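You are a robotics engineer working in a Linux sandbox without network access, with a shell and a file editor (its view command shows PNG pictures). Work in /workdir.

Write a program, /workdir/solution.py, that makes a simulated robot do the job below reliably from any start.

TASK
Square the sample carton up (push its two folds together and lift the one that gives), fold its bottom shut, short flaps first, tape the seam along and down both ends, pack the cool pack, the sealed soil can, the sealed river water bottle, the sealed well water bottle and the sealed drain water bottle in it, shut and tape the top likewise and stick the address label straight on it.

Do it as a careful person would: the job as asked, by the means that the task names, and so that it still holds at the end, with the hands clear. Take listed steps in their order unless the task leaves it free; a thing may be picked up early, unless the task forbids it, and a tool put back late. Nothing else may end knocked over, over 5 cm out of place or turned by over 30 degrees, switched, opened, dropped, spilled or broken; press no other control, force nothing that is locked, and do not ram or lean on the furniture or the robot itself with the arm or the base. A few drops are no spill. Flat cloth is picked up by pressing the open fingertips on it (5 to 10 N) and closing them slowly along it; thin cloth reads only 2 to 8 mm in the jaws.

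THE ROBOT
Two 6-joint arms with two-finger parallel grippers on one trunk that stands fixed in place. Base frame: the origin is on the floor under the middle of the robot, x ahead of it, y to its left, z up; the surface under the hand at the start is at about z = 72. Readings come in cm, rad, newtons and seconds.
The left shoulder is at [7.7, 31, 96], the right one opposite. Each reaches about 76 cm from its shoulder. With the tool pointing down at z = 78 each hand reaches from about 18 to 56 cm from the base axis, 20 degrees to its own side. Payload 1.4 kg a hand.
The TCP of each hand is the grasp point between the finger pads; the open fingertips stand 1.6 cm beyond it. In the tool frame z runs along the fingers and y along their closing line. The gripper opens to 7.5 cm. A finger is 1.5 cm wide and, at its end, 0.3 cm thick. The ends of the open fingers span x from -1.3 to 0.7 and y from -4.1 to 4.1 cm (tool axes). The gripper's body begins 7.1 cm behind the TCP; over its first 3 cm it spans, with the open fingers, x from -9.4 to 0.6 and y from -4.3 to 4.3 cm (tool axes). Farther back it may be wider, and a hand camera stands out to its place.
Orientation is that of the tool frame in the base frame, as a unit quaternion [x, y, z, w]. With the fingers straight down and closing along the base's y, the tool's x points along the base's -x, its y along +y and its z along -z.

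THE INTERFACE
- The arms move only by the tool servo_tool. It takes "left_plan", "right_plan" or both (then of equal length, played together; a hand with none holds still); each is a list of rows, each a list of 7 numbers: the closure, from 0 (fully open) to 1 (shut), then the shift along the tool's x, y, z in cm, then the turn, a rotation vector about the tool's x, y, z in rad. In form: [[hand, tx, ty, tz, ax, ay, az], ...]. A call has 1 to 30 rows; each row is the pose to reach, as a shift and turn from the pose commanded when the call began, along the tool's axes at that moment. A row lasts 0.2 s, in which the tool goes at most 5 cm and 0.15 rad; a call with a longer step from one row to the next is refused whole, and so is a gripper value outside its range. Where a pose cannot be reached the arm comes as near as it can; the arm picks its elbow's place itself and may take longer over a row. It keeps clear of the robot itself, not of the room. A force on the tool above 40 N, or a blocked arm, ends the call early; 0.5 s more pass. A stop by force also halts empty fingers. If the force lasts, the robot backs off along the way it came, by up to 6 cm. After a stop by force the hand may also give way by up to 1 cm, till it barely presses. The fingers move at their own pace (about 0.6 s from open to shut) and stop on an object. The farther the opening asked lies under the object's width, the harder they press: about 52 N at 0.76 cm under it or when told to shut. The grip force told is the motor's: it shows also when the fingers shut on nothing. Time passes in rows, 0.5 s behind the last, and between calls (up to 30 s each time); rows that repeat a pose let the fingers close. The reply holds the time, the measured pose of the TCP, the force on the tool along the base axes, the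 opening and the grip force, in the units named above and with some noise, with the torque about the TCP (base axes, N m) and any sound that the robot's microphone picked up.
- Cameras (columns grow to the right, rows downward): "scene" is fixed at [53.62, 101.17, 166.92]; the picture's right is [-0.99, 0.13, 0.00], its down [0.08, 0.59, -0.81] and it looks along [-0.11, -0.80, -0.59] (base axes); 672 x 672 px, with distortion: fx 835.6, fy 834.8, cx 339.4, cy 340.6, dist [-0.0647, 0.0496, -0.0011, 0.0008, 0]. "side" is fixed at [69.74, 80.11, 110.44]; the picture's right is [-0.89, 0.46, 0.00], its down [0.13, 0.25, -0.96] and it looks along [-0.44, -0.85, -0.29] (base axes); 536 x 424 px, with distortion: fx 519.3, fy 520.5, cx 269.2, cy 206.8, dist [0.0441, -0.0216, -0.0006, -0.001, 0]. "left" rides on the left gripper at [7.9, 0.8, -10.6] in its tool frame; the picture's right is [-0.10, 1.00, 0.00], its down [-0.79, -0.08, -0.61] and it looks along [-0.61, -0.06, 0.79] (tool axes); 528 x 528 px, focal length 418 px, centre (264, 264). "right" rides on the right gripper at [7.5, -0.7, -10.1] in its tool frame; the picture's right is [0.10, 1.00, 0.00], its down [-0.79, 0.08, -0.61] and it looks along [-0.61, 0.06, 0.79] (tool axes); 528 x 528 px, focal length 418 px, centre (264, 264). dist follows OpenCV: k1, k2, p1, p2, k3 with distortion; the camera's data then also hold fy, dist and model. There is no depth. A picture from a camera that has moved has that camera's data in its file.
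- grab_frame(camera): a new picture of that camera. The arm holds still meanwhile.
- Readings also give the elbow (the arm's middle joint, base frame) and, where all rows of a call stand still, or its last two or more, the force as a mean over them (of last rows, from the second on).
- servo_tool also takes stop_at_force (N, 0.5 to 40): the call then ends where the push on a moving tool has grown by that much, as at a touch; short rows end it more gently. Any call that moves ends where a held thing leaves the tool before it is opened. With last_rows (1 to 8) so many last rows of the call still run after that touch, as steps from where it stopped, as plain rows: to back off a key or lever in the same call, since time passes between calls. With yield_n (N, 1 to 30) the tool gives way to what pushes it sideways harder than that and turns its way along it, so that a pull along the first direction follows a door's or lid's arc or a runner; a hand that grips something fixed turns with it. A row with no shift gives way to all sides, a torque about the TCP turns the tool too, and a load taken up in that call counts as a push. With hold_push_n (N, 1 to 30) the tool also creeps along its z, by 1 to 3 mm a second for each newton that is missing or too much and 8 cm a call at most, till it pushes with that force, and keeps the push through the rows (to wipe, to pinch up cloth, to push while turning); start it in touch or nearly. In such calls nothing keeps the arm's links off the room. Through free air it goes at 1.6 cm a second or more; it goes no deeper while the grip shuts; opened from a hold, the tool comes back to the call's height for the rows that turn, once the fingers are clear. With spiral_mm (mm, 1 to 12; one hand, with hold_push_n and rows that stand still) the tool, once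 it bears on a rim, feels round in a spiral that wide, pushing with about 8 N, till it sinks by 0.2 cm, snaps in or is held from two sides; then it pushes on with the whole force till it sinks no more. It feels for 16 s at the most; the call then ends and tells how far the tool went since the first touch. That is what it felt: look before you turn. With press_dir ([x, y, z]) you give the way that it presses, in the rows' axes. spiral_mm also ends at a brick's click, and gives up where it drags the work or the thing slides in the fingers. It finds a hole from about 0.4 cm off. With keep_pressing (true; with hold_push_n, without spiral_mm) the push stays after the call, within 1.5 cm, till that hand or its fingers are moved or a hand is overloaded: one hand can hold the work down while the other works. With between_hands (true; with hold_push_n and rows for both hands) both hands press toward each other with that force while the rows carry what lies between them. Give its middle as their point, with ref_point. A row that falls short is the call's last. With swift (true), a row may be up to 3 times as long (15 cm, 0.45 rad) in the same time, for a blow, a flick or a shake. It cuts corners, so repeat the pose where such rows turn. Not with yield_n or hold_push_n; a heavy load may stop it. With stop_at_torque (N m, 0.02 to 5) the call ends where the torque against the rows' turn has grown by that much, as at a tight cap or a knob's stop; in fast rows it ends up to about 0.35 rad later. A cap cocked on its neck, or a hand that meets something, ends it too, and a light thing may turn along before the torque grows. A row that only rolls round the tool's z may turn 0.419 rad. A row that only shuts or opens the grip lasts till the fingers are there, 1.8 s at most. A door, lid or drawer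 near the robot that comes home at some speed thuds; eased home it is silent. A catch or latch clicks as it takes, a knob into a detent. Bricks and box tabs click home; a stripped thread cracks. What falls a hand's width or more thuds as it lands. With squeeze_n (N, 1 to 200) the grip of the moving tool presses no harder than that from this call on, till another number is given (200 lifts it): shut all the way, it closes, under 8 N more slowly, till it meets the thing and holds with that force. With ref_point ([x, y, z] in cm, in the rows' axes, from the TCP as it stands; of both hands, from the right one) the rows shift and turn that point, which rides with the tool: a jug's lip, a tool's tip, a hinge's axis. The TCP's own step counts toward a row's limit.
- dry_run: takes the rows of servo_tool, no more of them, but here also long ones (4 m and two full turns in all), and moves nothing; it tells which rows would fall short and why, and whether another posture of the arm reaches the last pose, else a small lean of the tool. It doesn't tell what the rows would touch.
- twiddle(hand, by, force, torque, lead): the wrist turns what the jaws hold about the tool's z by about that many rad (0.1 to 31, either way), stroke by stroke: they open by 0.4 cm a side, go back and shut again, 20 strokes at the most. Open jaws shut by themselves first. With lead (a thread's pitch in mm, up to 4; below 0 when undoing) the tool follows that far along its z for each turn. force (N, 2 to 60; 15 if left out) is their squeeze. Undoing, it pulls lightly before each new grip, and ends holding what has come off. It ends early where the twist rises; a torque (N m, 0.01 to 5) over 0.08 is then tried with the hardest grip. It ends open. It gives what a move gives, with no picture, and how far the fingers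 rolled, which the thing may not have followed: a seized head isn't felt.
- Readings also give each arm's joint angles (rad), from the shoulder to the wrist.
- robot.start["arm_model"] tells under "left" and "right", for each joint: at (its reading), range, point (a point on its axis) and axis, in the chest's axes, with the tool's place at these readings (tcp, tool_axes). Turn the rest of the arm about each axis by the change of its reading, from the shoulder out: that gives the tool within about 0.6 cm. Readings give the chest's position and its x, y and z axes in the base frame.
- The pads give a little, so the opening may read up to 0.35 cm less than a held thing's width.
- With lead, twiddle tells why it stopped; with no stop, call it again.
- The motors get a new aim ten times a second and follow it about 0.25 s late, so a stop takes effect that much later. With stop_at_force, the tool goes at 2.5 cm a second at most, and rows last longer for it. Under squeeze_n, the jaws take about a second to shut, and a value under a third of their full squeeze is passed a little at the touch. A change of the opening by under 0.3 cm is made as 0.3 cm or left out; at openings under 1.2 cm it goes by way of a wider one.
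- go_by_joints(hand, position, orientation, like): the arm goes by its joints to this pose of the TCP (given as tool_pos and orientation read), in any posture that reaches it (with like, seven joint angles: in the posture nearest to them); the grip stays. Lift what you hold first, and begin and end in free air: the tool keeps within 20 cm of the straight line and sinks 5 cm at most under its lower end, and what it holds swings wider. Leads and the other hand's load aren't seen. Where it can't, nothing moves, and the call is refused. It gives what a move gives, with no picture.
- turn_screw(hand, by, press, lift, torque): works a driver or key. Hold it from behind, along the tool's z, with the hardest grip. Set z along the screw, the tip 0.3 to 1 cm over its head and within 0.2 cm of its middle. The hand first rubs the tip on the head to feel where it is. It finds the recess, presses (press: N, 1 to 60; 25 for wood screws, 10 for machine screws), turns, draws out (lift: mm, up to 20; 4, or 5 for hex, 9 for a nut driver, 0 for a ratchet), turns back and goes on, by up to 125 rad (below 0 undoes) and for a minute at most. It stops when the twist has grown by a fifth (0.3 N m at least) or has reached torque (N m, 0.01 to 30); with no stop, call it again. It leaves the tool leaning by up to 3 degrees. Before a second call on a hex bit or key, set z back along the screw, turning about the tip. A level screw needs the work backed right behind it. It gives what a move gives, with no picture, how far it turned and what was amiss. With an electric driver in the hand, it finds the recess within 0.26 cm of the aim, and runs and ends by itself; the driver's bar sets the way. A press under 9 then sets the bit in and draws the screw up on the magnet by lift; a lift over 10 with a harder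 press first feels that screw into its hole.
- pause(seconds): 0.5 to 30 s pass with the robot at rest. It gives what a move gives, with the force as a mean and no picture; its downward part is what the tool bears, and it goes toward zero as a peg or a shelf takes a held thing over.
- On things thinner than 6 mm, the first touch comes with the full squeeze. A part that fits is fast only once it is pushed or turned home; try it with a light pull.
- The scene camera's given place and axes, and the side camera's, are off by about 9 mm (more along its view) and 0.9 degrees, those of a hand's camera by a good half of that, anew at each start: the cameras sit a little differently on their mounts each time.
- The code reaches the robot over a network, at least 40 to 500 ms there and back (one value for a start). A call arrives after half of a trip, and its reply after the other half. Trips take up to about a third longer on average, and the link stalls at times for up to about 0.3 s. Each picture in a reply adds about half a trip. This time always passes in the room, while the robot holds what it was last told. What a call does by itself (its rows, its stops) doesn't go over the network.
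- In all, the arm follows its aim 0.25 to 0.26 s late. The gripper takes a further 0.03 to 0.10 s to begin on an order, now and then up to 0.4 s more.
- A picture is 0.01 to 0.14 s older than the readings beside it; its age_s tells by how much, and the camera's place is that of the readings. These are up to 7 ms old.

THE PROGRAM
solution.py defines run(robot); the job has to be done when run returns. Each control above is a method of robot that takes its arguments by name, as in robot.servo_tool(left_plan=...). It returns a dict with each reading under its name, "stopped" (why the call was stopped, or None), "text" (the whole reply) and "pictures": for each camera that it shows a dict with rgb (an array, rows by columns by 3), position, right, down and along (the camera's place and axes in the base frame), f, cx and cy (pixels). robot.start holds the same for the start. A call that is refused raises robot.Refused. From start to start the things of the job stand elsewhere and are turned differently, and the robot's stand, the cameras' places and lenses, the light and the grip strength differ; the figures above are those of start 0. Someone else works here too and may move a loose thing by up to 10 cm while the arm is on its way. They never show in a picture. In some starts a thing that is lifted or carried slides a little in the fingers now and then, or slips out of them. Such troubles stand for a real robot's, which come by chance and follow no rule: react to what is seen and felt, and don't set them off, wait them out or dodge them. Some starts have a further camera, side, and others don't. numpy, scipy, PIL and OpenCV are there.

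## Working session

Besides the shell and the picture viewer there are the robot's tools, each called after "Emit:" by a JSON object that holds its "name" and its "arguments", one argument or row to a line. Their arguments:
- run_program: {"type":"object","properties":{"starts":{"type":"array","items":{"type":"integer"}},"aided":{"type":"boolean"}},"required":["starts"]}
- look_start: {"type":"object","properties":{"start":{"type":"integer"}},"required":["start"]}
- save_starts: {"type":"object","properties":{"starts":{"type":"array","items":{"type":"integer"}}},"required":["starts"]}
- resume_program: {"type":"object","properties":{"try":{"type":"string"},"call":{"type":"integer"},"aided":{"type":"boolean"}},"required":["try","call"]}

Start 0 reads:
t: 0.0
left_tool_pos: [27.12, 45.04, 99.29]
left_orientation: [-0.002, 1.0, 0.007, 0.001]
left_force: [0.2, -0.2, 0.0]
left_moment: [0.01, 0.03, 0.03]
left_finger_gap: 7.49
left_grasp_force: 0.0
left_joint angles: [-0.527, 0.086, 0.0, 1.686, 1.363, 1.583, -0.522]
left_elbow: [9.71, 32.11, 122.31]
right_tool_pos: [36.73, -22.31, 96.42]
right_orientation: [-0.001, 1.0, 0.004, 0.0]
right_force: [-0.4, -0.5, 0.5]
right_moment: [0.01, 0.02, 0.0]
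right_finger_gap: 7.49
right_grasp_force: 0.1
right_joint angles: [0.213, 0.337, 0.0, 1.492, 1.311, 1.562, 0.209]
right_elbow: [16.52, -27.71, 120.9]
chest position: [0.01, 0.01, 96.0]
chest axes: [[1.0, -0.0002, 0.0], [0.0002, 1.0, 0.0], [0.0, 0.0, 1.0]]
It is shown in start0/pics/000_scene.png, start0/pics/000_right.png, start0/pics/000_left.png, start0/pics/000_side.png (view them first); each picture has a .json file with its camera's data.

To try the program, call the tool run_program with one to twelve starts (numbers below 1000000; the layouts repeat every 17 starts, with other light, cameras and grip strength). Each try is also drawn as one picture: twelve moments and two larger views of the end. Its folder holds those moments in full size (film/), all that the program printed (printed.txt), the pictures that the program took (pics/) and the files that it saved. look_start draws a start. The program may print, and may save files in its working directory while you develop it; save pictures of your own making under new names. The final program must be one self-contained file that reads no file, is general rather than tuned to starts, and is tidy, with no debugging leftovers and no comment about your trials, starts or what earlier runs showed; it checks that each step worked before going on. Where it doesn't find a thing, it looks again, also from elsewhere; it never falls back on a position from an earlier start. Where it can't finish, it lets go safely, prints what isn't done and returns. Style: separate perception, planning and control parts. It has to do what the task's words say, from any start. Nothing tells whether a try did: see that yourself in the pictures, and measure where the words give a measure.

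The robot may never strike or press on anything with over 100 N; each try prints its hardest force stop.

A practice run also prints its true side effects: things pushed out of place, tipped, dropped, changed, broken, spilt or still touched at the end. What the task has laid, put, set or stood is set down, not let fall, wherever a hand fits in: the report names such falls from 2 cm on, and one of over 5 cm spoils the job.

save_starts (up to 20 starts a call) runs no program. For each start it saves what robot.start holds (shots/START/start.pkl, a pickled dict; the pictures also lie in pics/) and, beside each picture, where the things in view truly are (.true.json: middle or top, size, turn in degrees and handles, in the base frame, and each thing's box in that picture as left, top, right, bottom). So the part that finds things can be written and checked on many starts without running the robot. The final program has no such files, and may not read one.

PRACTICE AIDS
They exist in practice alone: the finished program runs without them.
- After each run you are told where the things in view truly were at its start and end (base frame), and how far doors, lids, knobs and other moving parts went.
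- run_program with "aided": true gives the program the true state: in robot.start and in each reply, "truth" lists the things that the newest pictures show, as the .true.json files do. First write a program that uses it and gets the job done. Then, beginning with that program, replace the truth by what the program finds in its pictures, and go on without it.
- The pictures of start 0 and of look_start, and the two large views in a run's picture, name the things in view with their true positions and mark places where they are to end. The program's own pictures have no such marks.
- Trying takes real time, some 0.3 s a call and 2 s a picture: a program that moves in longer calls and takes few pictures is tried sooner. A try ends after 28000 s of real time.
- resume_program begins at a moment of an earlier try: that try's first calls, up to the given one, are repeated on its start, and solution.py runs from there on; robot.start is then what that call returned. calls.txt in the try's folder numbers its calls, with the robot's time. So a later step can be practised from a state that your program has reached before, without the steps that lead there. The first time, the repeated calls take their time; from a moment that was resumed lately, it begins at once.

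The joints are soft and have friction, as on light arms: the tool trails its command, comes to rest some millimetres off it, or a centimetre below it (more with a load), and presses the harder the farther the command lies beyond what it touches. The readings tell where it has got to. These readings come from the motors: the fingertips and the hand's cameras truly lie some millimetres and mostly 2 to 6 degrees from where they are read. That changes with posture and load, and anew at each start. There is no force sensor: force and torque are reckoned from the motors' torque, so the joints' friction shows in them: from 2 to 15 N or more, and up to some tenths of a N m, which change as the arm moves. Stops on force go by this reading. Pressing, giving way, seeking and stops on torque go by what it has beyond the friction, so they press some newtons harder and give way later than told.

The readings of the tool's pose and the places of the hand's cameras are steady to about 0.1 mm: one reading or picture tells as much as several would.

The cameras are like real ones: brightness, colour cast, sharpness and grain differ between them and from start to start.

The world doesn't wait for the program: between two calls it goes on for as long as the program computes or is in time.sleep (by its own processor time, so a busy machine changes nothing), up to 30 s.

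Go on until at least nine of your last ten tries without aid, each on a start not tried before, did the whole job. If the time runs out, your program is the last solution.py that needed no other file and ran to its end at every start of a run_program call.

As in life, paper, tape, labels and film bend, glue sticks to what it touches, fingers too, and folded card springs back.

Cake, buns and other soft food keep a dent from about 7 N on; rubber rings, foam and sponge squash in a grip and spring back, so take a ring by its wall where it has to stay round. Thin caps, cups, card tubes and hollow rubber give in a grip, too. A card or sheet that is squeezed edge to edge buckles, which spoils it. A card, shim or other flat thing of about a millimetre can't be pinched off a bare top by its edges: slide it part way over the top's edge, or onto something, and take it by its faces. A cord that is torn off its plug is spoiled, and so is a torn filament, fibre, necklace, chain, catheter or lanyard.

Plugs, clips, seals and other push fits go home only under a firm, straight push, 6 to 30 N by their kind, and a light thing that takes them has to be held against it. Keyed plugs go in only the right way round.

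```bash
cd /workdir; ls -laR . | head -60; nproc; free -g; python3 -c "import cv2, numpy, scipy; print(cv2.__version__, numpy.__version__, scipy.__version__)"; pip list 2>/dev/null | head -80
```

```text
.:
total 16
drwxr-xr-x  4 agent agent 4096 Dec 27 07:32 .
drwxr-xr-x 22 root  root  4096 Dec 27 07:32 ..
drwxr-xr-x  2 agent agent 4096 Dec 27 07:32 pics
drwxr-xr-x  3 agent agent 4096 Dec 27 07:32 start0

./pics:
total 8
drwxr-xr-x 2 agent agent 4096 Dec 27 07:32 .
drwxr-xr-x 4 agent agent 4096 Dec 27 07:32 ..

./start0:
total 12
drwxr-xr-x 3 agent agent 4096 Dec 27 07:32 .
drwxr-xr-x 4 agent agent 4096 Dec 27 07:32 ..
drwxr-xr-x 2 agent agent 4096 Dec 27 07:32 pics

./start0/pics:
total 1700
drwxr-xr-x 2 agent agent   4096 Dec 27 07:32 .
drwxr-xr-x 3 agent agent   4096 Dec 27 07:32 ..
-rw-r--r-- 1 agent agent    196 Jan  1  1970 000_left.json
-rw-r--r-- 1 agent agent 411023 Jan  1  1970 000_left.png
-rw-r--r-- 1 agent agent    193 Jan  1  1970 000_right.json
-rw-r--r-- 1 agent agent 289688 Jan  1  1970 000_right.png
-rw-r--r-- 1 agent agent    275 Jan  1  1970 000_scene.json
-rw-r--r-- 1 agent agent 684729 Jan  1  1970 000_scene.png
-rw-r--r-- 1 agent agent    274 Jan  1  1970 000_side.json
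-rw-r--r-- 1 agent agent 323540 Jan  1  1970 000_side.png
2
               total        used        free      shared  buff/cache   available
Mem:               3           0           3           0           0           3
Swap:              0           0           0
4.12.0 2.3.5 1.16.1
```

View /workdir/start0/pics/000_scene.png

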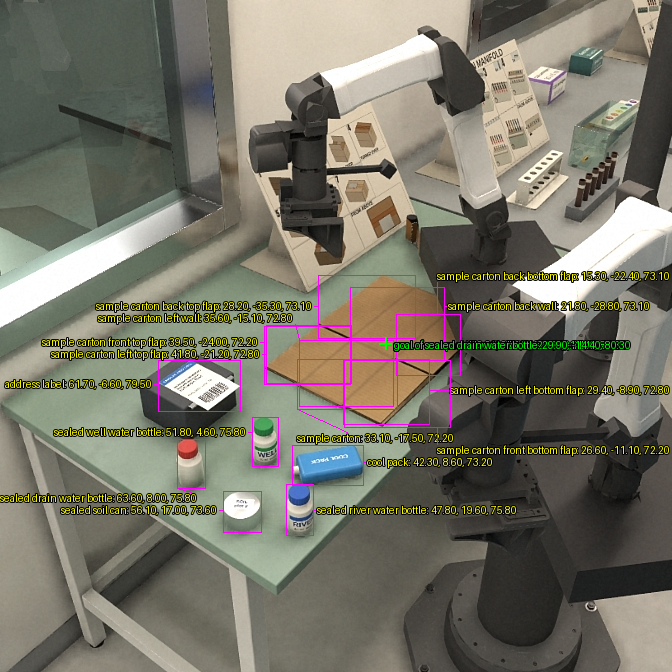

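View /workdir/start0/pics/000_right.png

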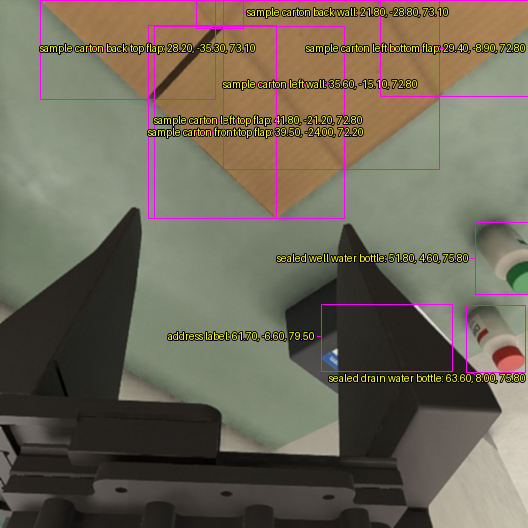

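View /workdir/start0/pics/000_left.png

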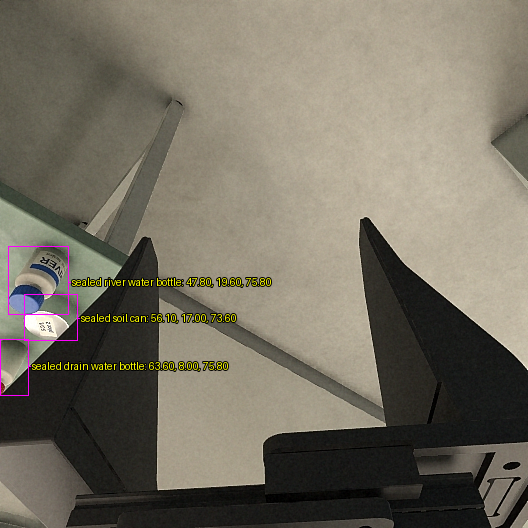

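View /workdir/start0/pics/000_side.png

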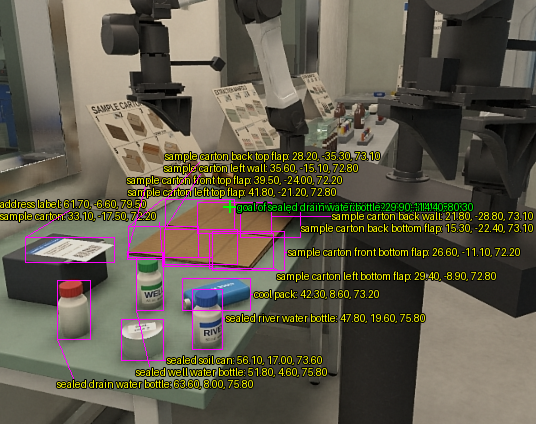

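Emit:
{"name": "save_starts", "arguments": {
  "starts": [0,1,2,3,4,5,6,7,8,9,10,11,12,13,14,15,16]
}}

```text
shots/0: start.pkl, pics/000_scene.true.json, pics/000_right.true.json, pics/000_left.true.json, pics/000_side.true.json
shots/1: start.pkl, pics/000_scene.true.json, pics/000_right.true.json, pics/000_left.true.json, pics/000_side.true.json
shots/2: start.pkl, pics/000_scene.true.json, pics/000_right.true.json, pics/000_left.true.json, pics/000_side.true.json
shots/3: start.pkl, pics/000_scene.true.json, pics/000_right.true.json, pics/000_left.true.json, pics/000_side.true.json
shots/4: start.pkl, pics/000_scene.true.json, pics/000_right.true.json, pics/000_left.true.json, pics/000_side.true.json
shots/5: start.pkl, pics/000_scene.true.json, pics/000_right.true.json, pics/000_left.true.json, pics/000_side.true.json
shots/6: start.pkl, pics/000_scene.true.json, pics/000_right.true.json, pics/000_left.true.json, pics/000_side.true.json
shots/7: start.pkl, pics/000_scene.true.json, pics/000_right.true.json, pics/000_left.true.json, pics/000_side.true.json
shots/8: start.pkl, pics/000_scene.true.json, pics/000_right.true.json, pics/000_left.true.json, pics/000_side.true.json
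shots/9: start.pkl, pics/000_scene.true.json, pics/000_right.true.json, pics/000_left.true.json, pics/000_side.true.json
shots/10: start.pkl, pics/000_scene.true.json, pics/000_right.true.json, pics/000_left.true.json, pics/000_side.true.json
shots/11: start.pkl, pics/000_scene.true.json, pics/000_right.true.json, pics/000_left.true.json, pics/000_side.true.json
shots/12: start.pkl, pics/000_scene.true.json, pics/000_right.true.json, pics/000_left.true.json, pics/000_side.true.json
shots/13: start.pkl, pics/000_scene.true.json, pics/000_right.true.json, pics/000_left.true.json, pics/000_side.true.json
shots/14: start.pkl, pics/000_scene.true.json, pics/000_right.true.json, pics/000_left.true.json, pics/000_side.true.json
shots/15: start.pkl, pics/000_scene.true.json, pics/000_right.true.json, pics/000_left.true.json, pics/000_side.true.json
shots/16: start.pkl, pics/000_scene.true.json, pics/000_right.true.json, pics/000_left.true.json, pics/000_side.true.json
```

```bash
cd /workdir; ls -la shots/0 shots/0/pics; cat shots/0/pics/000_scene.true.json; echo; cat shots/0/pics/000_scene.json; python3 - <<'E'
import pickle
s=pickle.load(open('shots/0/start.pkl','rb'))
for k,v in s.items():
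    if k=='pictures':
        for c,p in v.items():
            print(c,{kk:(vv if kk!='rgb' else vv.shape) for kk,vv in p.items()})
    else: print(k,':',v)
E
```

```text
shots/0:
total 3640
drwxr-xr-x  3 agent agent    4096 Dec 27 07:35 .
drwxr-xr-x 19 agent agent    4096 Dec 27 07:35 ..
drwxr-xr-x  2 agent agent    4096 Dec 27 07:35 pics
-rw-r--r--  1 agent agent 3714499 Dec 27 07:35 start.pkl

shots/0/pics:
total 1712
drwxr-xr-x 2 agent agent   4096 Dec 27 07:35 .
drwxr-xr-x 3 agent agent   4096 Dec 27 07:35 ..
-rw-r--r-- 1 agent agent    196 Jan  1  1970 000_left.json
-rw-r--r-- 1 agent agent 436197 Jan  1  1970 000_left.png
-rw-r--r-- 1 agent agent   2883 Jan  1  1970 000_left.true.json
-rw-r--r-- 1 agent agent    193 Jan  1  1970 000_right.json
-rw-r--r-- 1 agent agent 285642 Jan  1  1970 000_right.png
-rw-r--r-- 1 agent agent   3051 Jan  1  1970 000_right.true.json
-rw-r--r-- 1 agent agent    275 Jan  1  1970 000_scene.json
-rw-r--r-- 1 agent agent 681410 Jan  1  1970 000_scene.png
-rw-r--r-- 1 agent agent   3239 Jan  1  1970 000_scene.true.json
-rw-r--r-- 1 agent agent    274 Jan  1  1970 000_side.json
-rw-r--r-- 1 agent agent 302553 Jan  1  1970 000_side.png
-rw-r--r-- 1 agent agent   3236 Jan  1  1970 000_side.true.json
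{"time_s": 0.0, "things": [{"name": "sample carton", "centre": [33.1, -17.5, 72.2], "size": [23.0, 10.1, 0.4], "yaw": -135.0, "tilt": 0, "foot_top_z": [72.0, 72.3], "box": [297, 359, 397, 409]}, {"name": "cool pack", "centre": [42.3, 8.6, 73.2], "size": [10.8, 5.2, 2.4], "yaw": 6.0, "tilt": 0, "foot_top_z": [72.0, 74.4], "box": [292, 445, 363, 485]}, {"name": "sample carton inside", "top": [29.9, -14.4, 80.3], "size": [21.8, 14.8], "yaw": -135.0}, {"name": "sealed soil can", "centre": [56.1, 17.0, 73.6], "size": [5.4, 5.4, 3.2], "yaw": 168.0, "tilt": 0, "foot_top_z": [72.0, 75.2], "box": [223, 491, 261, 532]}, {"name": "sealed river water bottle", "centre": [47.8, 19.6, 75.8], "size": [3.9, 3.9, 7.6], "yaw": -160.0, "tilt": 0, "foot_top_z": [72.0, 79.6], "box": [286, 484, 313, 535]}, {"name": "sealed well water bottle", "centre": [51.8, 4.6, 75.8], "size": [3.9, 3.9, 7.6], "yaw": -162.0, "tilt": 0, "foot_top_z": [72.0, 79.6], "box": [252, 417, 278, 466]}, {"name": "sealed drain water bottle", "centre": [63.6, 8.0, 75.8], "size": [3.9, 3.9, 7.6], "yaw": 31.0, "tilt": 0, "foot_top_z": [72.0, 79.6], "box": [177, 439, 205, 488]}, {"name": "address label", "centre": [61.7, -6.6, 79.5], "size": [7.6, 11.4, 0.0], "yaw": -135.0, "tilt": 0, "foot_top_z": [79.4, 79.6], "box": [158, 360, 240, 411]}, {"name": "sample carton left top flap", "centre": [41.8, -21.2, 72.8], "handles": [[44.0, -23.5, 72.8]], "moves": "turns", "axis": [0.71, 0.71, -0.03], "pivot": [38.9, -18.4, 72.8], "now": 0.0, "shut_open": [90.0, 0.0], "box": [266, 325, 351, 383]}, {"name": "sample carton front top flap", "centre": [39.5, -24.0, 72.2], "handles": [[41.8, -26.3, 72.2]], "moves": "turns", "axis": [-0.71, -0.71, 0.0], "pivot": [36.7, -21.1, 72.2], "now": 0.0, "shut_open": [90.0, 0.0], "box": [264, 326, 350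, 384]}, {"name": "sample carton left wall", "centre": [35.6, -15.1, 72.8], "moves": "turns", "axis": [-0.71, 0.71, 0.0], "pivot": [29.9, -20.7, 72.9], "now": 2.0, "shut_open": [90.0, 0.0], "box": [299, 340, 393, 406]}, {"name": "sample carton back top flap", "centre": [28.2, -35.3, 73.1], "handles": [[30.5, -37.6, 73.1]], "moves": "turns", "axis": [0.71, 0.71, 0.0], "pivot": [25.4, -32.4, 73.1], "now": 0.0, "shut_open": [90.0, 0.0], "box": [318, 275, 415, 338]}, {"name": "sample carton left bottom flap", "centre": [29.4, -8.9, 72.8], "handles": [[25.3, -8.4, 72.9]], "moves": "turns", "axis": [-0.71, -0.71, 0.03], "pivot": [32.3, -11.8, 72.8], "now": 0.0, "shut_open": [90.0, 0.0], "box": [343, 359, 429, 424]}, {"name": "sample carton back wall", "centre": [21.8, -28.8, 73.1], "moves": "turns", "axis": [-0.71, 0.71, 0.0], "pivot": [13.6, -37.0, 72.9], "now": 178.0, "shut_open": [90.0, 0.0], "box": [350, 287, 444, 360]}, {"name": "sample carton front bottom flap", "centre": [26.6, -11.1, 72.2], "handles": [[27.0, -6.2, 72.2]], "moves": "turns", "axis": [0.71, 0.71, 0.0], "pivot": [29.5, -14.0, 72.2], "now": 0.0, "shut_open": [90.0, 0.0], "box": [344, 360, 450, 427]}, {"name": "sample carton back bottom flap", "centre": [15.3, -22.4, 73.1], "handles": [[10.4, -22.7, 73.1]], "moves": "turns", "axis": [-0.71, -0.71, 0.0], "pivot": [18.2, -25.3, 73.1], "now": 0.0, "shut_open": [90.0, 0.0], "box": [396, 314, 460, 375]}]}
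{"position": [53.62, 101.17, 166.92], "right": [-0.9912, 0.1322, 0.0], "down": [0.0781, 0.5854, -0.807], "along": [-0.1067, -0.7999, -0.5906], "f": 835.6, "cx": 339.4, "cy": 340.6, "fy": 834.8, "dist": [-0.0647, 0.0496, -0.0011, 0.0008, 0], "model": "radial", "age_s": 0.055}stopped : None
text : t: 0.0
left_tool_pos: [27.12, 45.04, 99.29]
left_orientation: [-0.002, 1.0, 0.007, 0.001]
left_force: [0.2, -0.2, 0.0]
left_moment: [0.01, 0.03, 0.03]
left_finger_gap: 7.49
left_grasp_force: 0.0
left_joint angles: [-0.527, 0.086, 0.0, 1.686, 1.363, 1.583, -0.522]
left_elbow: [9.71, 32.11, 122.31]
right_tool_pos: [36.73, -22.31, 96.42]
right_orientation: [-0.001, 1.0, 0.004, 0.0]
right_force: [-0.4, -0.5, 0.5]
right_moment: [0.01, 0.02, 0.0]
right_finger_gap: 7.49
right_grasp_force: 0.1
right_joint angles: [0.213, 0.337, 0.0, 1.492, 1.311, 1.562, 0.209]
right_elbow: [16.52, -27.71, 120.9]
chest position: [0.01, 0.01, 96.0]
chest axes: [[1.0, -0.0002, 0.0], [0.0002, 1.0, 0.0], [0.0, 0.0, 1.0]]
t : 0.0
left_tool_pos : [27.12, 45.04, 99.29]
left_orientation : [-0.002, 1.0, 0.007, 0.001]
left_force : [0.2, -0.2, 0.0]
left_moment : [0.01, 0.03, 0.03]
left_finger_gap : 7.49
left_grasp_force : 0.0
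left_joint angles : [-0.527, 0.086, 0.0, 1.686, 1.363, 1.583, -0.522]
left_elbow : [9.71, 32.11, 122.31]
right_tool_pos : [36.73, -22.31, 96.42]
right_orientation : [-0.001, 1.0, 0.004, 0.0]
right_force : [-0.4, -0.5, 0.5]
right_moment : [0.01, 0.02, 0.0]
right_finger_gap : 7.49
right_grasp_force : 0.1
right_joint angles : [0.213, 0.337, 0.0, 1.492, 1.311, 1.562, 0.209]
right_elbow : [16.52, -27.71, 120.9]
chest position : [0.01, 0.01, 96.0]
chest axes : [[1.0, -0.0002, 0.0], [0.0002, 1.0, 0.0], [0.0, 0.0, 1.0]]
scene {'position': array([ 53.62, 101.17, 166.92]), 'right': array([-0.9912,  0.1322,  0.    ]), 'down': array([ 0.0781,  0.5854, -0.807 ]), 'along': array([-0.1067, -0.7999, -0.5906]), 'f': 835.6, 'cx': 339.4, 'cy': 340.6, 'fy': 834.8, 'dist': array([-0.0647,  0.0496, -0.0011,  0.0008,  0.    ]), 'model': 'radial', 'age_s': 0.055, 'rgb': (672, 672, 3)}
right {'position': array([ 29.27, -23.19, 106.46]), 'right': array([-0.0996,  0.995 ,  0.008 ]), 'down': array([0.7865, 0.0739, 0.6131]), 'along': array([ 0.6094,  0.0673, -0.79  ]), 'f': 418.5, 'cx': 264.0, 'cy': 264.0, 'age_s': 0.055, 'rgb': (528, 528, 3)}
left {'position': array([ 19.2 ,  45.61, 109.91]), 'right': array([0.0948, 0.9954, 0.0144]), 'down': array([ 0.7869, -0.0838,  0.6114]), 'along': array([ 0.6098, -0.0466, -0.7912]), 'f': 418.5, 'cx': 264.0, 'cy': 264.0, 'age_s': 0.023, 'rgb': (528, 528, 3)}
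side {'position': array([ 69.74,  80.11, 110.44]), 'right': array([-0.888 ,  0.4598,  0.    ]), 'down': array([ 0.1312,  0.2533, -0.9584]), 'along': array([-0.4407, -0.8511, -0.2853]), 'f': 519.3, 'cx': 269.2, 'cy': 206.8, 'fy': 520.5, 'dist': array([ 0.0441, -0.0216, -0.0006, -0.001 ,  0.    ]), 'model': 'radial', 'age_s': 0.082, 'rgb': (424, 536, 3)}
arm_model : {'left': {'at': [-0.52639, 0.08482, 0.0, 1.68616, 1.36258, 1.58301, -0.52255], 'range': [[-2.58309, 3.01942], [-1.53589, 2.05949], [0.0, 0.0], [0.03491, 3.05433], [-1.53589, 1.53589], [0.03491, 3.10669], [-2.05949, 2.05949]], 'point': [[6.0, 30.0, -4.09], [7.73, 31.0, 0.0], [7.73, 31.0, 0.0], [9.66, 32.13, 26.31], [31.46, 44.79, 27.31], [34.92, 46.81, 19.95], [31.51, 44.87, 16.38]], 'axis': [[0.0, 0.0, -1.0], [-0.5025, 0.8646, 0.0], [0.0, 0.0, 0.0], [-0.5025, 0.8646, 0.0], [-0.5025, 0.8646, 0.0], [0.8646, 0.5025, 0.0081], [-0.0008, -0.0147, 0.9999]], 'slides': [False, False, False, False, False, False, False], 'tcp': [27.12, 45.05, 3.28], 'tool_axes': [[-1.0, -0.004, -0.0009], [-0.004, 0.9999, 0.0147], [0.0008, 0.0147, -0.9999]]}, 'right': {'at': [0.21241, 0.33615, 0.0, 1.49313, 1.31022, 1.56259, 0.20909], 'range': [[-2.58309, 3.01942], [-1.53589, 2.05949], [0.0, 0.0], [0.03491, 3.05433], [-1.53589, 1.53589], [0.03491, 3.10669], [-2.05949, 2.05949]], 'point': [[6.0, -30.0, -4.09], [7.95, -29.58, 0.0], [7.95, -29.58, 0.0], [16.47, -27.74, 24.92], [41.12, -22.43, 24.46], [45.0, -21.59, 17.07], [41.14, -22.39, 13.53]], 'axis': [[0.0, 0.0, 1.0], [-0.2108, 0.9775, 0.0], [0.0, 0.0, 0.0], [-0.2108, 0.9775, 0.0], [-0.2108, 0.9775, 0.0], [-0.9775, -0.2108, -0.0022], [0.0004, 0.0085, -1.0]], 'slides': [False, False, False, False, False, False, False], 'tcp': [36.74, -22.3, 0.43], 'tool_axes': [[-1.0, -0.0033, -0.0004], [-0.0033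, 1.0, 0.0085], [0.0004, 0.0085, -1.0]]}}
```

View /workdir/shots/0/pics/000_scene.png

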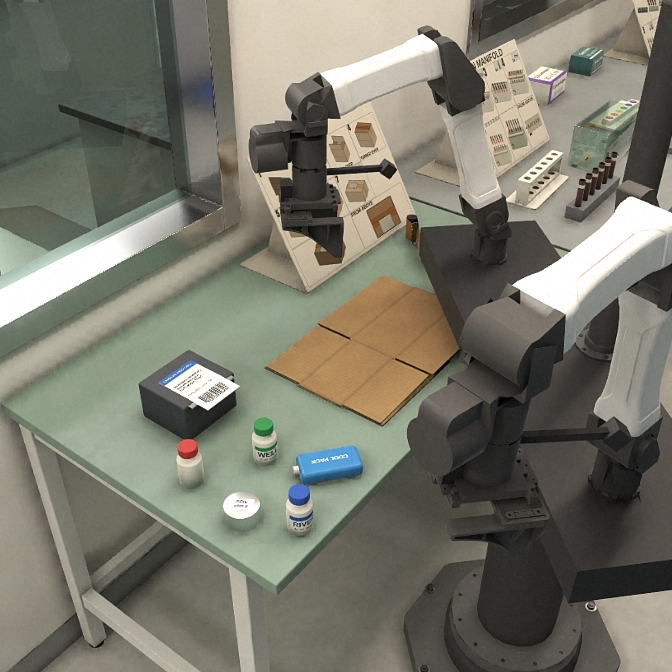

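```bash
cd /workdir; mkdir -p tmp; python3 - <<'E'
import cv2, numpy as np, json
for g,(a,b) in enumerate([(1,7),(7,13),(13,17)]):
    ims=[]
    for i in range(a,b):
        im=cv2.imread(f'shots/{i}/pics/000_scene.png'); cv2.putText(im,str(i),(10,30),0,1,(0,0,255),2); ims.append(im)
    while len(ims)<6: ims.append(ims[0]*0)
    print([i.shape for i in ims])
    ims=[cv2.resize(i,(672,672)) for i in ims]
    cv2.imwrite(f'tmp/m{g}.png',np.vstack([np.hstack(ims[:3]),np.hstack(ims[3:])]))
for i in range(17):
    t={}
    for c in ['scene','side','left','right']:
        try:
            for x in json.load(open(f'shots/{i}/pics/000_{c}.true.json'))['things']: t[x['name']]=x
        except Exception as e: print(e)
    print(i)
    for n,x in t.items():
        if 'flap' in n or 'wall' in n: continue
        print('   ',n,x.get('centre',x.get('top')),x.get('size'),x.get('yaw'))
E
```

```text
[(672, 672, 3), (672, 672, 3), (672, 672, 3), (672, 672, 3), (672, 672, 3), (672, 672, 3)]
[(672, 672, 3), (672, 672, 3), (672, 672, 3), (672, 672, 3), (672, 672, 3), (672, 672, 3)]
[(672, 672, 3), (672, 672, 3), (672, 672, 3), (672, 672, 3), (672, 672, 3), (672, 672, 3)]
0
    sample carton [33.1, -17.5, 72.2] [23.0, 10.1, 0.4] -135.0
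    cool pack [42.3, 8.6, 73.2] [10.8, 5.2, 2.4] 6.0
    sample carton inside [29.9, -14.4, 80.3] [21.8, 14.8] -135.0
    sealed soil can [56.1, 17.0, 73.6] [5.4, 5.4, 3.2] 168.0
    sealed river water bottle [47.8, 19.6, 75.8] [3.9, 3.9, 7.6] -160.0
    sealed well water bottle [51.8, 4.6, 75.8] [3.9, 3.9, 7.6] -162.0
    sealed drain water bottle [63.6, 8.0, 75.8] [3.9, 3.9, 7.6] 31.0
    address label [61.7, -6.6, 79.5] [7.6, 11.4, 0.0] -135.0
1
    sample carton [25.0, -15.9, 72.2] [23.0, 10.1, 0.4] -125.0
    cool pack [39.7, 9.2, 73.2] [10.8, 5.2, 2.4] 52.0
    sample carton inside [21.4, -13.4, 80.3] [21.8, 14.8] -125.0
    sealed soil can [53.3, 19.9, 73.6] [5.4, 5.4, 3.2] -119.0
    sealed river water bottle [32.0, 12.6, 75.8] [3.9, 3.9, 7.6] 25.0
    sealed well water bottle [35.2, -3.2, 75.8] [3.9, 3.9, 7.6] 62.0
    sealed drain water bottle [46.5, -6.7, 75.8] [3.9, 3.9, 7.6] 28.0
    address label [50.0, 6.5, 79.5] [7.6, 11.4, 0.0] -146.0
    label feeder [51.5, 4.3, 75.7] [12.0, 11.8, 7.5] -146.0
2
    sample carton [33.2, -16.5, 72.2] [23.0, 10.1, 0.4] -104.0
    cool pack [47.6, 2.4, 73.2] [10.8, 5.2, 2.4] 16.0
    sample carton inside [28.9, -15.4, 80.3] [21.8, 14.8] -104.0
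    sealed soil can [67.9, 14.2, 73.6] [5.4, 5.4, 3.2] -102.0
    sealed river water bottle [54.5, -6.1, 75.8] [3.9, 3.9, 7.6] -73.0
    sealed well water bottle [54.8, 12.8, 75.8] [3.9, 3.9, 7.6] 154.0
    sealed drain water bottle [60.1, -13.7, 75.8] [3.9, 3.9, 7.6] -106.0
    address label [67.8, -4.5, 79.5] [7.6, 11.4, 0.0] -141.0
3
    sample carton [24.7, -11.0, 72.2] [23.0, 10.1, 0.4] -143.0
    cool pack [38.9, 5.0, 73.2] [10.8, 5.2, 2.4] 77.0
    sample carton inside [22.0, -7.4, 80.3] [21.8, 14.8] -143.0
    sealed soil can [51.6, 17.6, 73.6] [5.4, 5.4, 3.2] -55.0
    sealed river water bottle [50.0, -3.5, 75.8] [3.9, 3.9, 7.6] 24.0
    sealed well water bottle [56.8, 5.3, 75.8] [3.9, 3.9, 7.6] -70.0
    sealed drain water bottle [64.6, 8.0, 75.8] [3.9, 3.9, 7.6] -101.0
    address label [56.8, -11.4, 79.5] [7.6, 11.4, 0.0] -133.0
    label feeder [58.7, -13.2, 75.7] [12.0, 11.8, 7.5] -133.0
4
    sample carton [32.4, -5.6, 72.2] [23.0, 10.1, 0.4] -122.0
    cool pack [50.1, 14.2, 73.2] [10.8, 5.2, 2.4] -134.0
    sample carton inside [28.6, -3.3, 80.3] [21.8, 14.8] -122.0
    sealed soil can [57.4, -2.0, 73.6] [5.4, 5.4, 3.2] 33.0
    sealed river water bottle [61.7, -16.3, 75.8] [3.9, 3.9, 7.6] -38.0
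    sealed well water bottle [52.5, 6.5, 75.8] [3.9, 3.9, 7.6] -76.0
    sealed drain water bottle [45.9, 20.4, 75.8] [3.9, 3.9, 7.6] -93.0
    address label [69.2, -2.7, 79.5] [7.6, 11.4, 0.0] -128.0
    carton leaflet [31.1, -64.2, 85.3] [42.0, 19.3, 26.5] -134.0
    red tape gun [8.2, -47.2, 74.9] [30.7, 12.5, 5.8] -35.0
5
    sample carton [28.4, -18.5, 72.2] [23.0, 10.1, 0.4] -131.0
    cool pack [40.5, 4.5, 73.2] [10.8, 5.2, 2.4] 42.0
    sample carton inside [25.0, -15.6, 80.3] [21.8, 14.8] -131.0
    sealed soil can [43.3, 16.9, 73.6] [5.4, 5.4, 3.2] -41.0
    sealed river water bottle [43.6, -6.6, 75.8] [3.9, 3.9, 7.6] -33.0
    sealed well water bottle [51.0, 10.0, 75.8] [3.9, 3.9, 7.6] 111.0
    sealed drain water bottle [49.2, 23.2, 75.8] [3.9, 3.9, 7.6] 48.0
    address label [61.1, -0.7, 79.5] [7.6, 11.4, 0.0] -171.0
6
    sample carton [51.9, -13.0, 72.2] [23.0, 10.1, 0.4] -142.0
    cool pack [50.3, 12.7, 73.2] [10.8, 5.2, 2.4] 96.0
    sample carton inside [49.2, -9.5, 80.3] [21.8, 14.8] -142.0
    sealed soil can [62.2, 18.0, 73.6] [5.4, 5.4, 3.2] 123.0
    sealed river water bottle [63.3, 3.5, 75.8] [3.9, 3.9, 7.6] 104.0
    sealed well water bottle [73.2, 6.0, 75.8] [3.9, 3.9, 7.6] 29.0
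    sealed drain water bottle [73.4, 21.7, 75.8] [3.9, 3.9, 7.6] -78.0
    address label [77.9, -6.7, 79.5] [7.6, 11.4, 0.0] -158.0
7
    sample carton [36.3, 14.1, 72.2] [23.0, 10.1, 0.4] -70.0
    cool pack [31.0, 35.9, 73.2] [10.8, 5.2, 2.4] -28.0
    sample carton inside [32.1, 12.6, 80.3] [21.8, 14.8] -70.0
    sealed soil can [43.6, 46.7, 73.6] [5.4, 5.4, 3.2] -84.0
    sealed river water bottle [56.0, 19.3, 75.8] [3.9, 3.9, 7.6] 133.0
    sealed well water bottle [48.2, 33.5, 75.8] [3.9, 3.9, 7.6] 167.0
    sealed drain water bottle [55.4, 54.7, 75.8] [3.9, 3.9, 7.6] 44.0
    address label [58.8, 42.0, 79.5] [7.6, 11.4, 0.0] -82.0
    red tape gun [44.2, -27.6, 74.9] [30.7, 12.5, 5.8] 10.0
8
    sample carton [33.1, -17.5, 72.2] [23.0, 10.1, 0.4] -135.0
    cool pack [44.6, -4.0, 73.2] [10.8, 5.2, 2.4] -26.0
    sample carton inside [29.9, -14.4, 80.3] [21.8, 14.8] -135.0
    sealed soil can [56.5, 21.6, 73.6] [5.4, 5.4, 3.2] -83.0
    sealed river water bottle [69.4, 1.2, 75.8] [3.9, 3.9, 7.6] -135.0
    sealed well water bottle [52.5, -15.4, 75.8] [3.9, 3.9, 7.6] 141.0
    sealed drain water bottle [66.1, 10.2, 75.8] [3.9, 3.9, 7.6] -12.0
    address label [61.7, -6.6, 79.5] [7.6, 11.4, 0.0] -135.0
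9
    sample carton [44.1, 6.8, 72.2] [23.0, 10.1, 0.4] -81.0
    cool pack [52.5, 51.9, 73.2] [10.8, 5.2, 2.4] -161.0
    sample carton inside [39.7, 6.1, 80.3] [21.8, 14.8] -81.0
    sealed soil can [40.6, 45.8, 73.6] [5.4, 5.4, 3.2] -148.0
    sealed river water bottle [35.0, 25.3, 75.8] [3.9, 3.9, 7.6] 110.0
    sealed well water bottle [45.4, 22.9, 75.8] [3.9, 3.9, 7.6] 15.0
    sealed drain water bottle [31.4, 45.3, 75.8] [3.9, 3.9, 7.6] -11.0
    address label [58.7, 37.9, 79.5] [7.6, 11.4, 0.0] -81.0
10
    sample carton [32.7, 1.3, 72.2] [23.0, 10.1, 0.4] -129.0
    cool pack [57.2, 12.3, 73.2] [10.8, 5.2, 2.4] 104.0
    sample carton inside [29.3, 4.1, 80.3] [21.8, 14.8] -129.0
    sealed soil can [56.0, 30.0, 73.6] [5.4, 5.4, 3.2] 163.0
    sealed river water bottle [67.8, 25.4, 75.8] [3.9, 3.9, 7.6] -154.0
    sealed well water bottle [50.9, 24.3, 75.8] [3.9, 3.9, 7.6] 56.0
    sealed drain water bottle [76.7, 12.3, 75.8] [3.9, 3.9, 7.6] 37.0
    address label [65.0, -4.2, 79.5] [7.6, 11.4, 0.0] -162.0
11
    sample carton [24.1, -18.0, 72.2] [23.0, 10.1, 0.4] -130.0
    cool pack [38.6, -0.6, 73.2] [10.8, 5.2, 2.4] -144.0
    sample carton inside [20.6, -15.1, 80.3] [21.8, 14.8] -130.0
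    sealed soil can [51.6, 17.7, 73.6] [5.4, 5.4, 3.2] 56.0
    sealed river water bottle [35.0, 6.8, 75.8] [3.9, 3.9, 7.6] -157.0
    sealed well water bottle [37.0, 16.1, 75.8] [3.9, 3.9, 7.6] -50.0
    sealed drain water bottle [48.5, -13.4, 75.8] [3.9, 3.9, 7.6] 138.0
    address label [55.1, 6.1, 79.5] [7.6, 11.4, 0.0] -159.0
12
    sample carton [40.5, -7.4, 72.2] [23.0, 10.1, 0.4] -156.0
    cool pack [53.7, 4.9, 73.2] [10.8, 5.2, 2.4] -45.0
    sample carton inside [38.7, -3.3, 80.3] [21.8, 14.8] -156.0
    sealed soil can [57.4, 33.5, 73.6] [5.4, 5.4, 3.2] 19.0
    sealed river water bottle [62.1, 23.1, 75.8] [3.9, 3.9, 7.6] -84.0
    sealed well water bottle [43.4, 17.2, 75.8] [3.9, 3.9, 7.6] 102.0
    sealed drain water bottle [66.7, 16.2, 75.8] [3.9, 3.9, 7.6] -12.0
    address label [69.5, 0.9, 79.5] [7.6, 11.4, 0.0] -128.0
13
    sample carton [31.7, -10.8, 72.2] [23.0, 10.1, 0.4] -141.0
    cool pack [55.3, 1.4, 73.2] [10.8, 5.2, 2.4] 131.0
    sample carton inside [28.9, -7.3, 80.3] [21.8, 14.8] -141.0
    sealed soil can [67.9, 5.7, 73.6] [5.4, 5.4, 3.2] -47.0
    sealed river water bottle [56.0, 13.1, 75.8] [3.9, 3.9, 7.6] 147.0
    sealed well water bottle [43.2, 4.4, 75.8] [3.9, 3.9, 7.6] 36.0
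    sealed drain water bottle [62.4, 9.9, 75.8] [3.9, 3.9, 7.6] -55.0
    address label [62.9, -14.1, 79.5] [7.6, 11.4, 0.0] -115.0
14
    sample carton [40.2, -4.4, 72.2] [23.0, 10.1, 0.4] -128.0
    cool pack [51.7, 11.2, 73.2] [10.8, 5.2, 2.4] -14.0
    sample carton inside [36.7, -1.7, 80.3] [21.8, 14.8] -128.0
    sealed soil can [66.8, 9.0, 73.6] [5.4, 5.4, 3.2] 129.0
    sealed river water bottle [61.5, 3.1, 75.8] [3.9, 3.9, 7.6] -127.0
    sealed well water bottle [69.4, 21.5, 75.8] [3.9, 3.9, 7.6] 56.0
    sealed drain water bottle [60.2, 20.8, 75.8] [3.9, 3.9, 7.6] -73.0
    address label [67.0, -9.7, 79.5] [7.6, 11.4, 0.0] -141.0
15
    sample carton [38.5, -16.0, 72.2] [23.0, 10.1, 0.4] -67.0
    cool pack [34.3, 7.4, 73.2] [10.8, 5.2, 2.4] 65.0
    sample carton inside [34.4, -17.8, 80.3] [21.8, 14.8] -67.0
    sealed soil can [42.1, 24.3, 73.6] [5.4, 5.4, 3.2] -70.0
    sealed river water bottle [46.1, 14.8, 75.8] [3.9, 3.9, 7.6] -150.0
    sealed well water bottle [63.7, -3.8, 75.8] [3.9, 3.9, 7.6] 99.0
    sealed drain water bottle [34.1, 22.6, 75.8] [3.9, 3.9, 7.6] 4.0
    address label [58.9, 14.7, 79.5] [7.6, 11.4, 0.0] -91.0
16
    sample carton [32.5, -26.8, 72.2] [23.0, 10.1, 0.4] -164.0
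    cool pack [40.4, -4.4, 73.2] [10.8, 5.2, 2.4] -159.0
    sample carton inside [31.3, -22.5, 80.3] [21.8, 14.8] -164.0
    sealed soil can [58.6, 8.6, 73.6] [5.4, 5.4, 3.2] -2.0
    sealed river water bottle [53.4, -2.9, 75.8] [3.9, 3.9, 7.6] -11.0
    sealed well water bottle [48.3, 11.4, 75.8] [3.9, 3.9, 7.6] 51.0
    sealed drain water bottle [65.2, 0.4, 75.8] [3.9, 3.9, 7.6] 105.0
    address label [58.2, -15.4, 79.5] [7.6, 11.4, 0.0] -120.0
```

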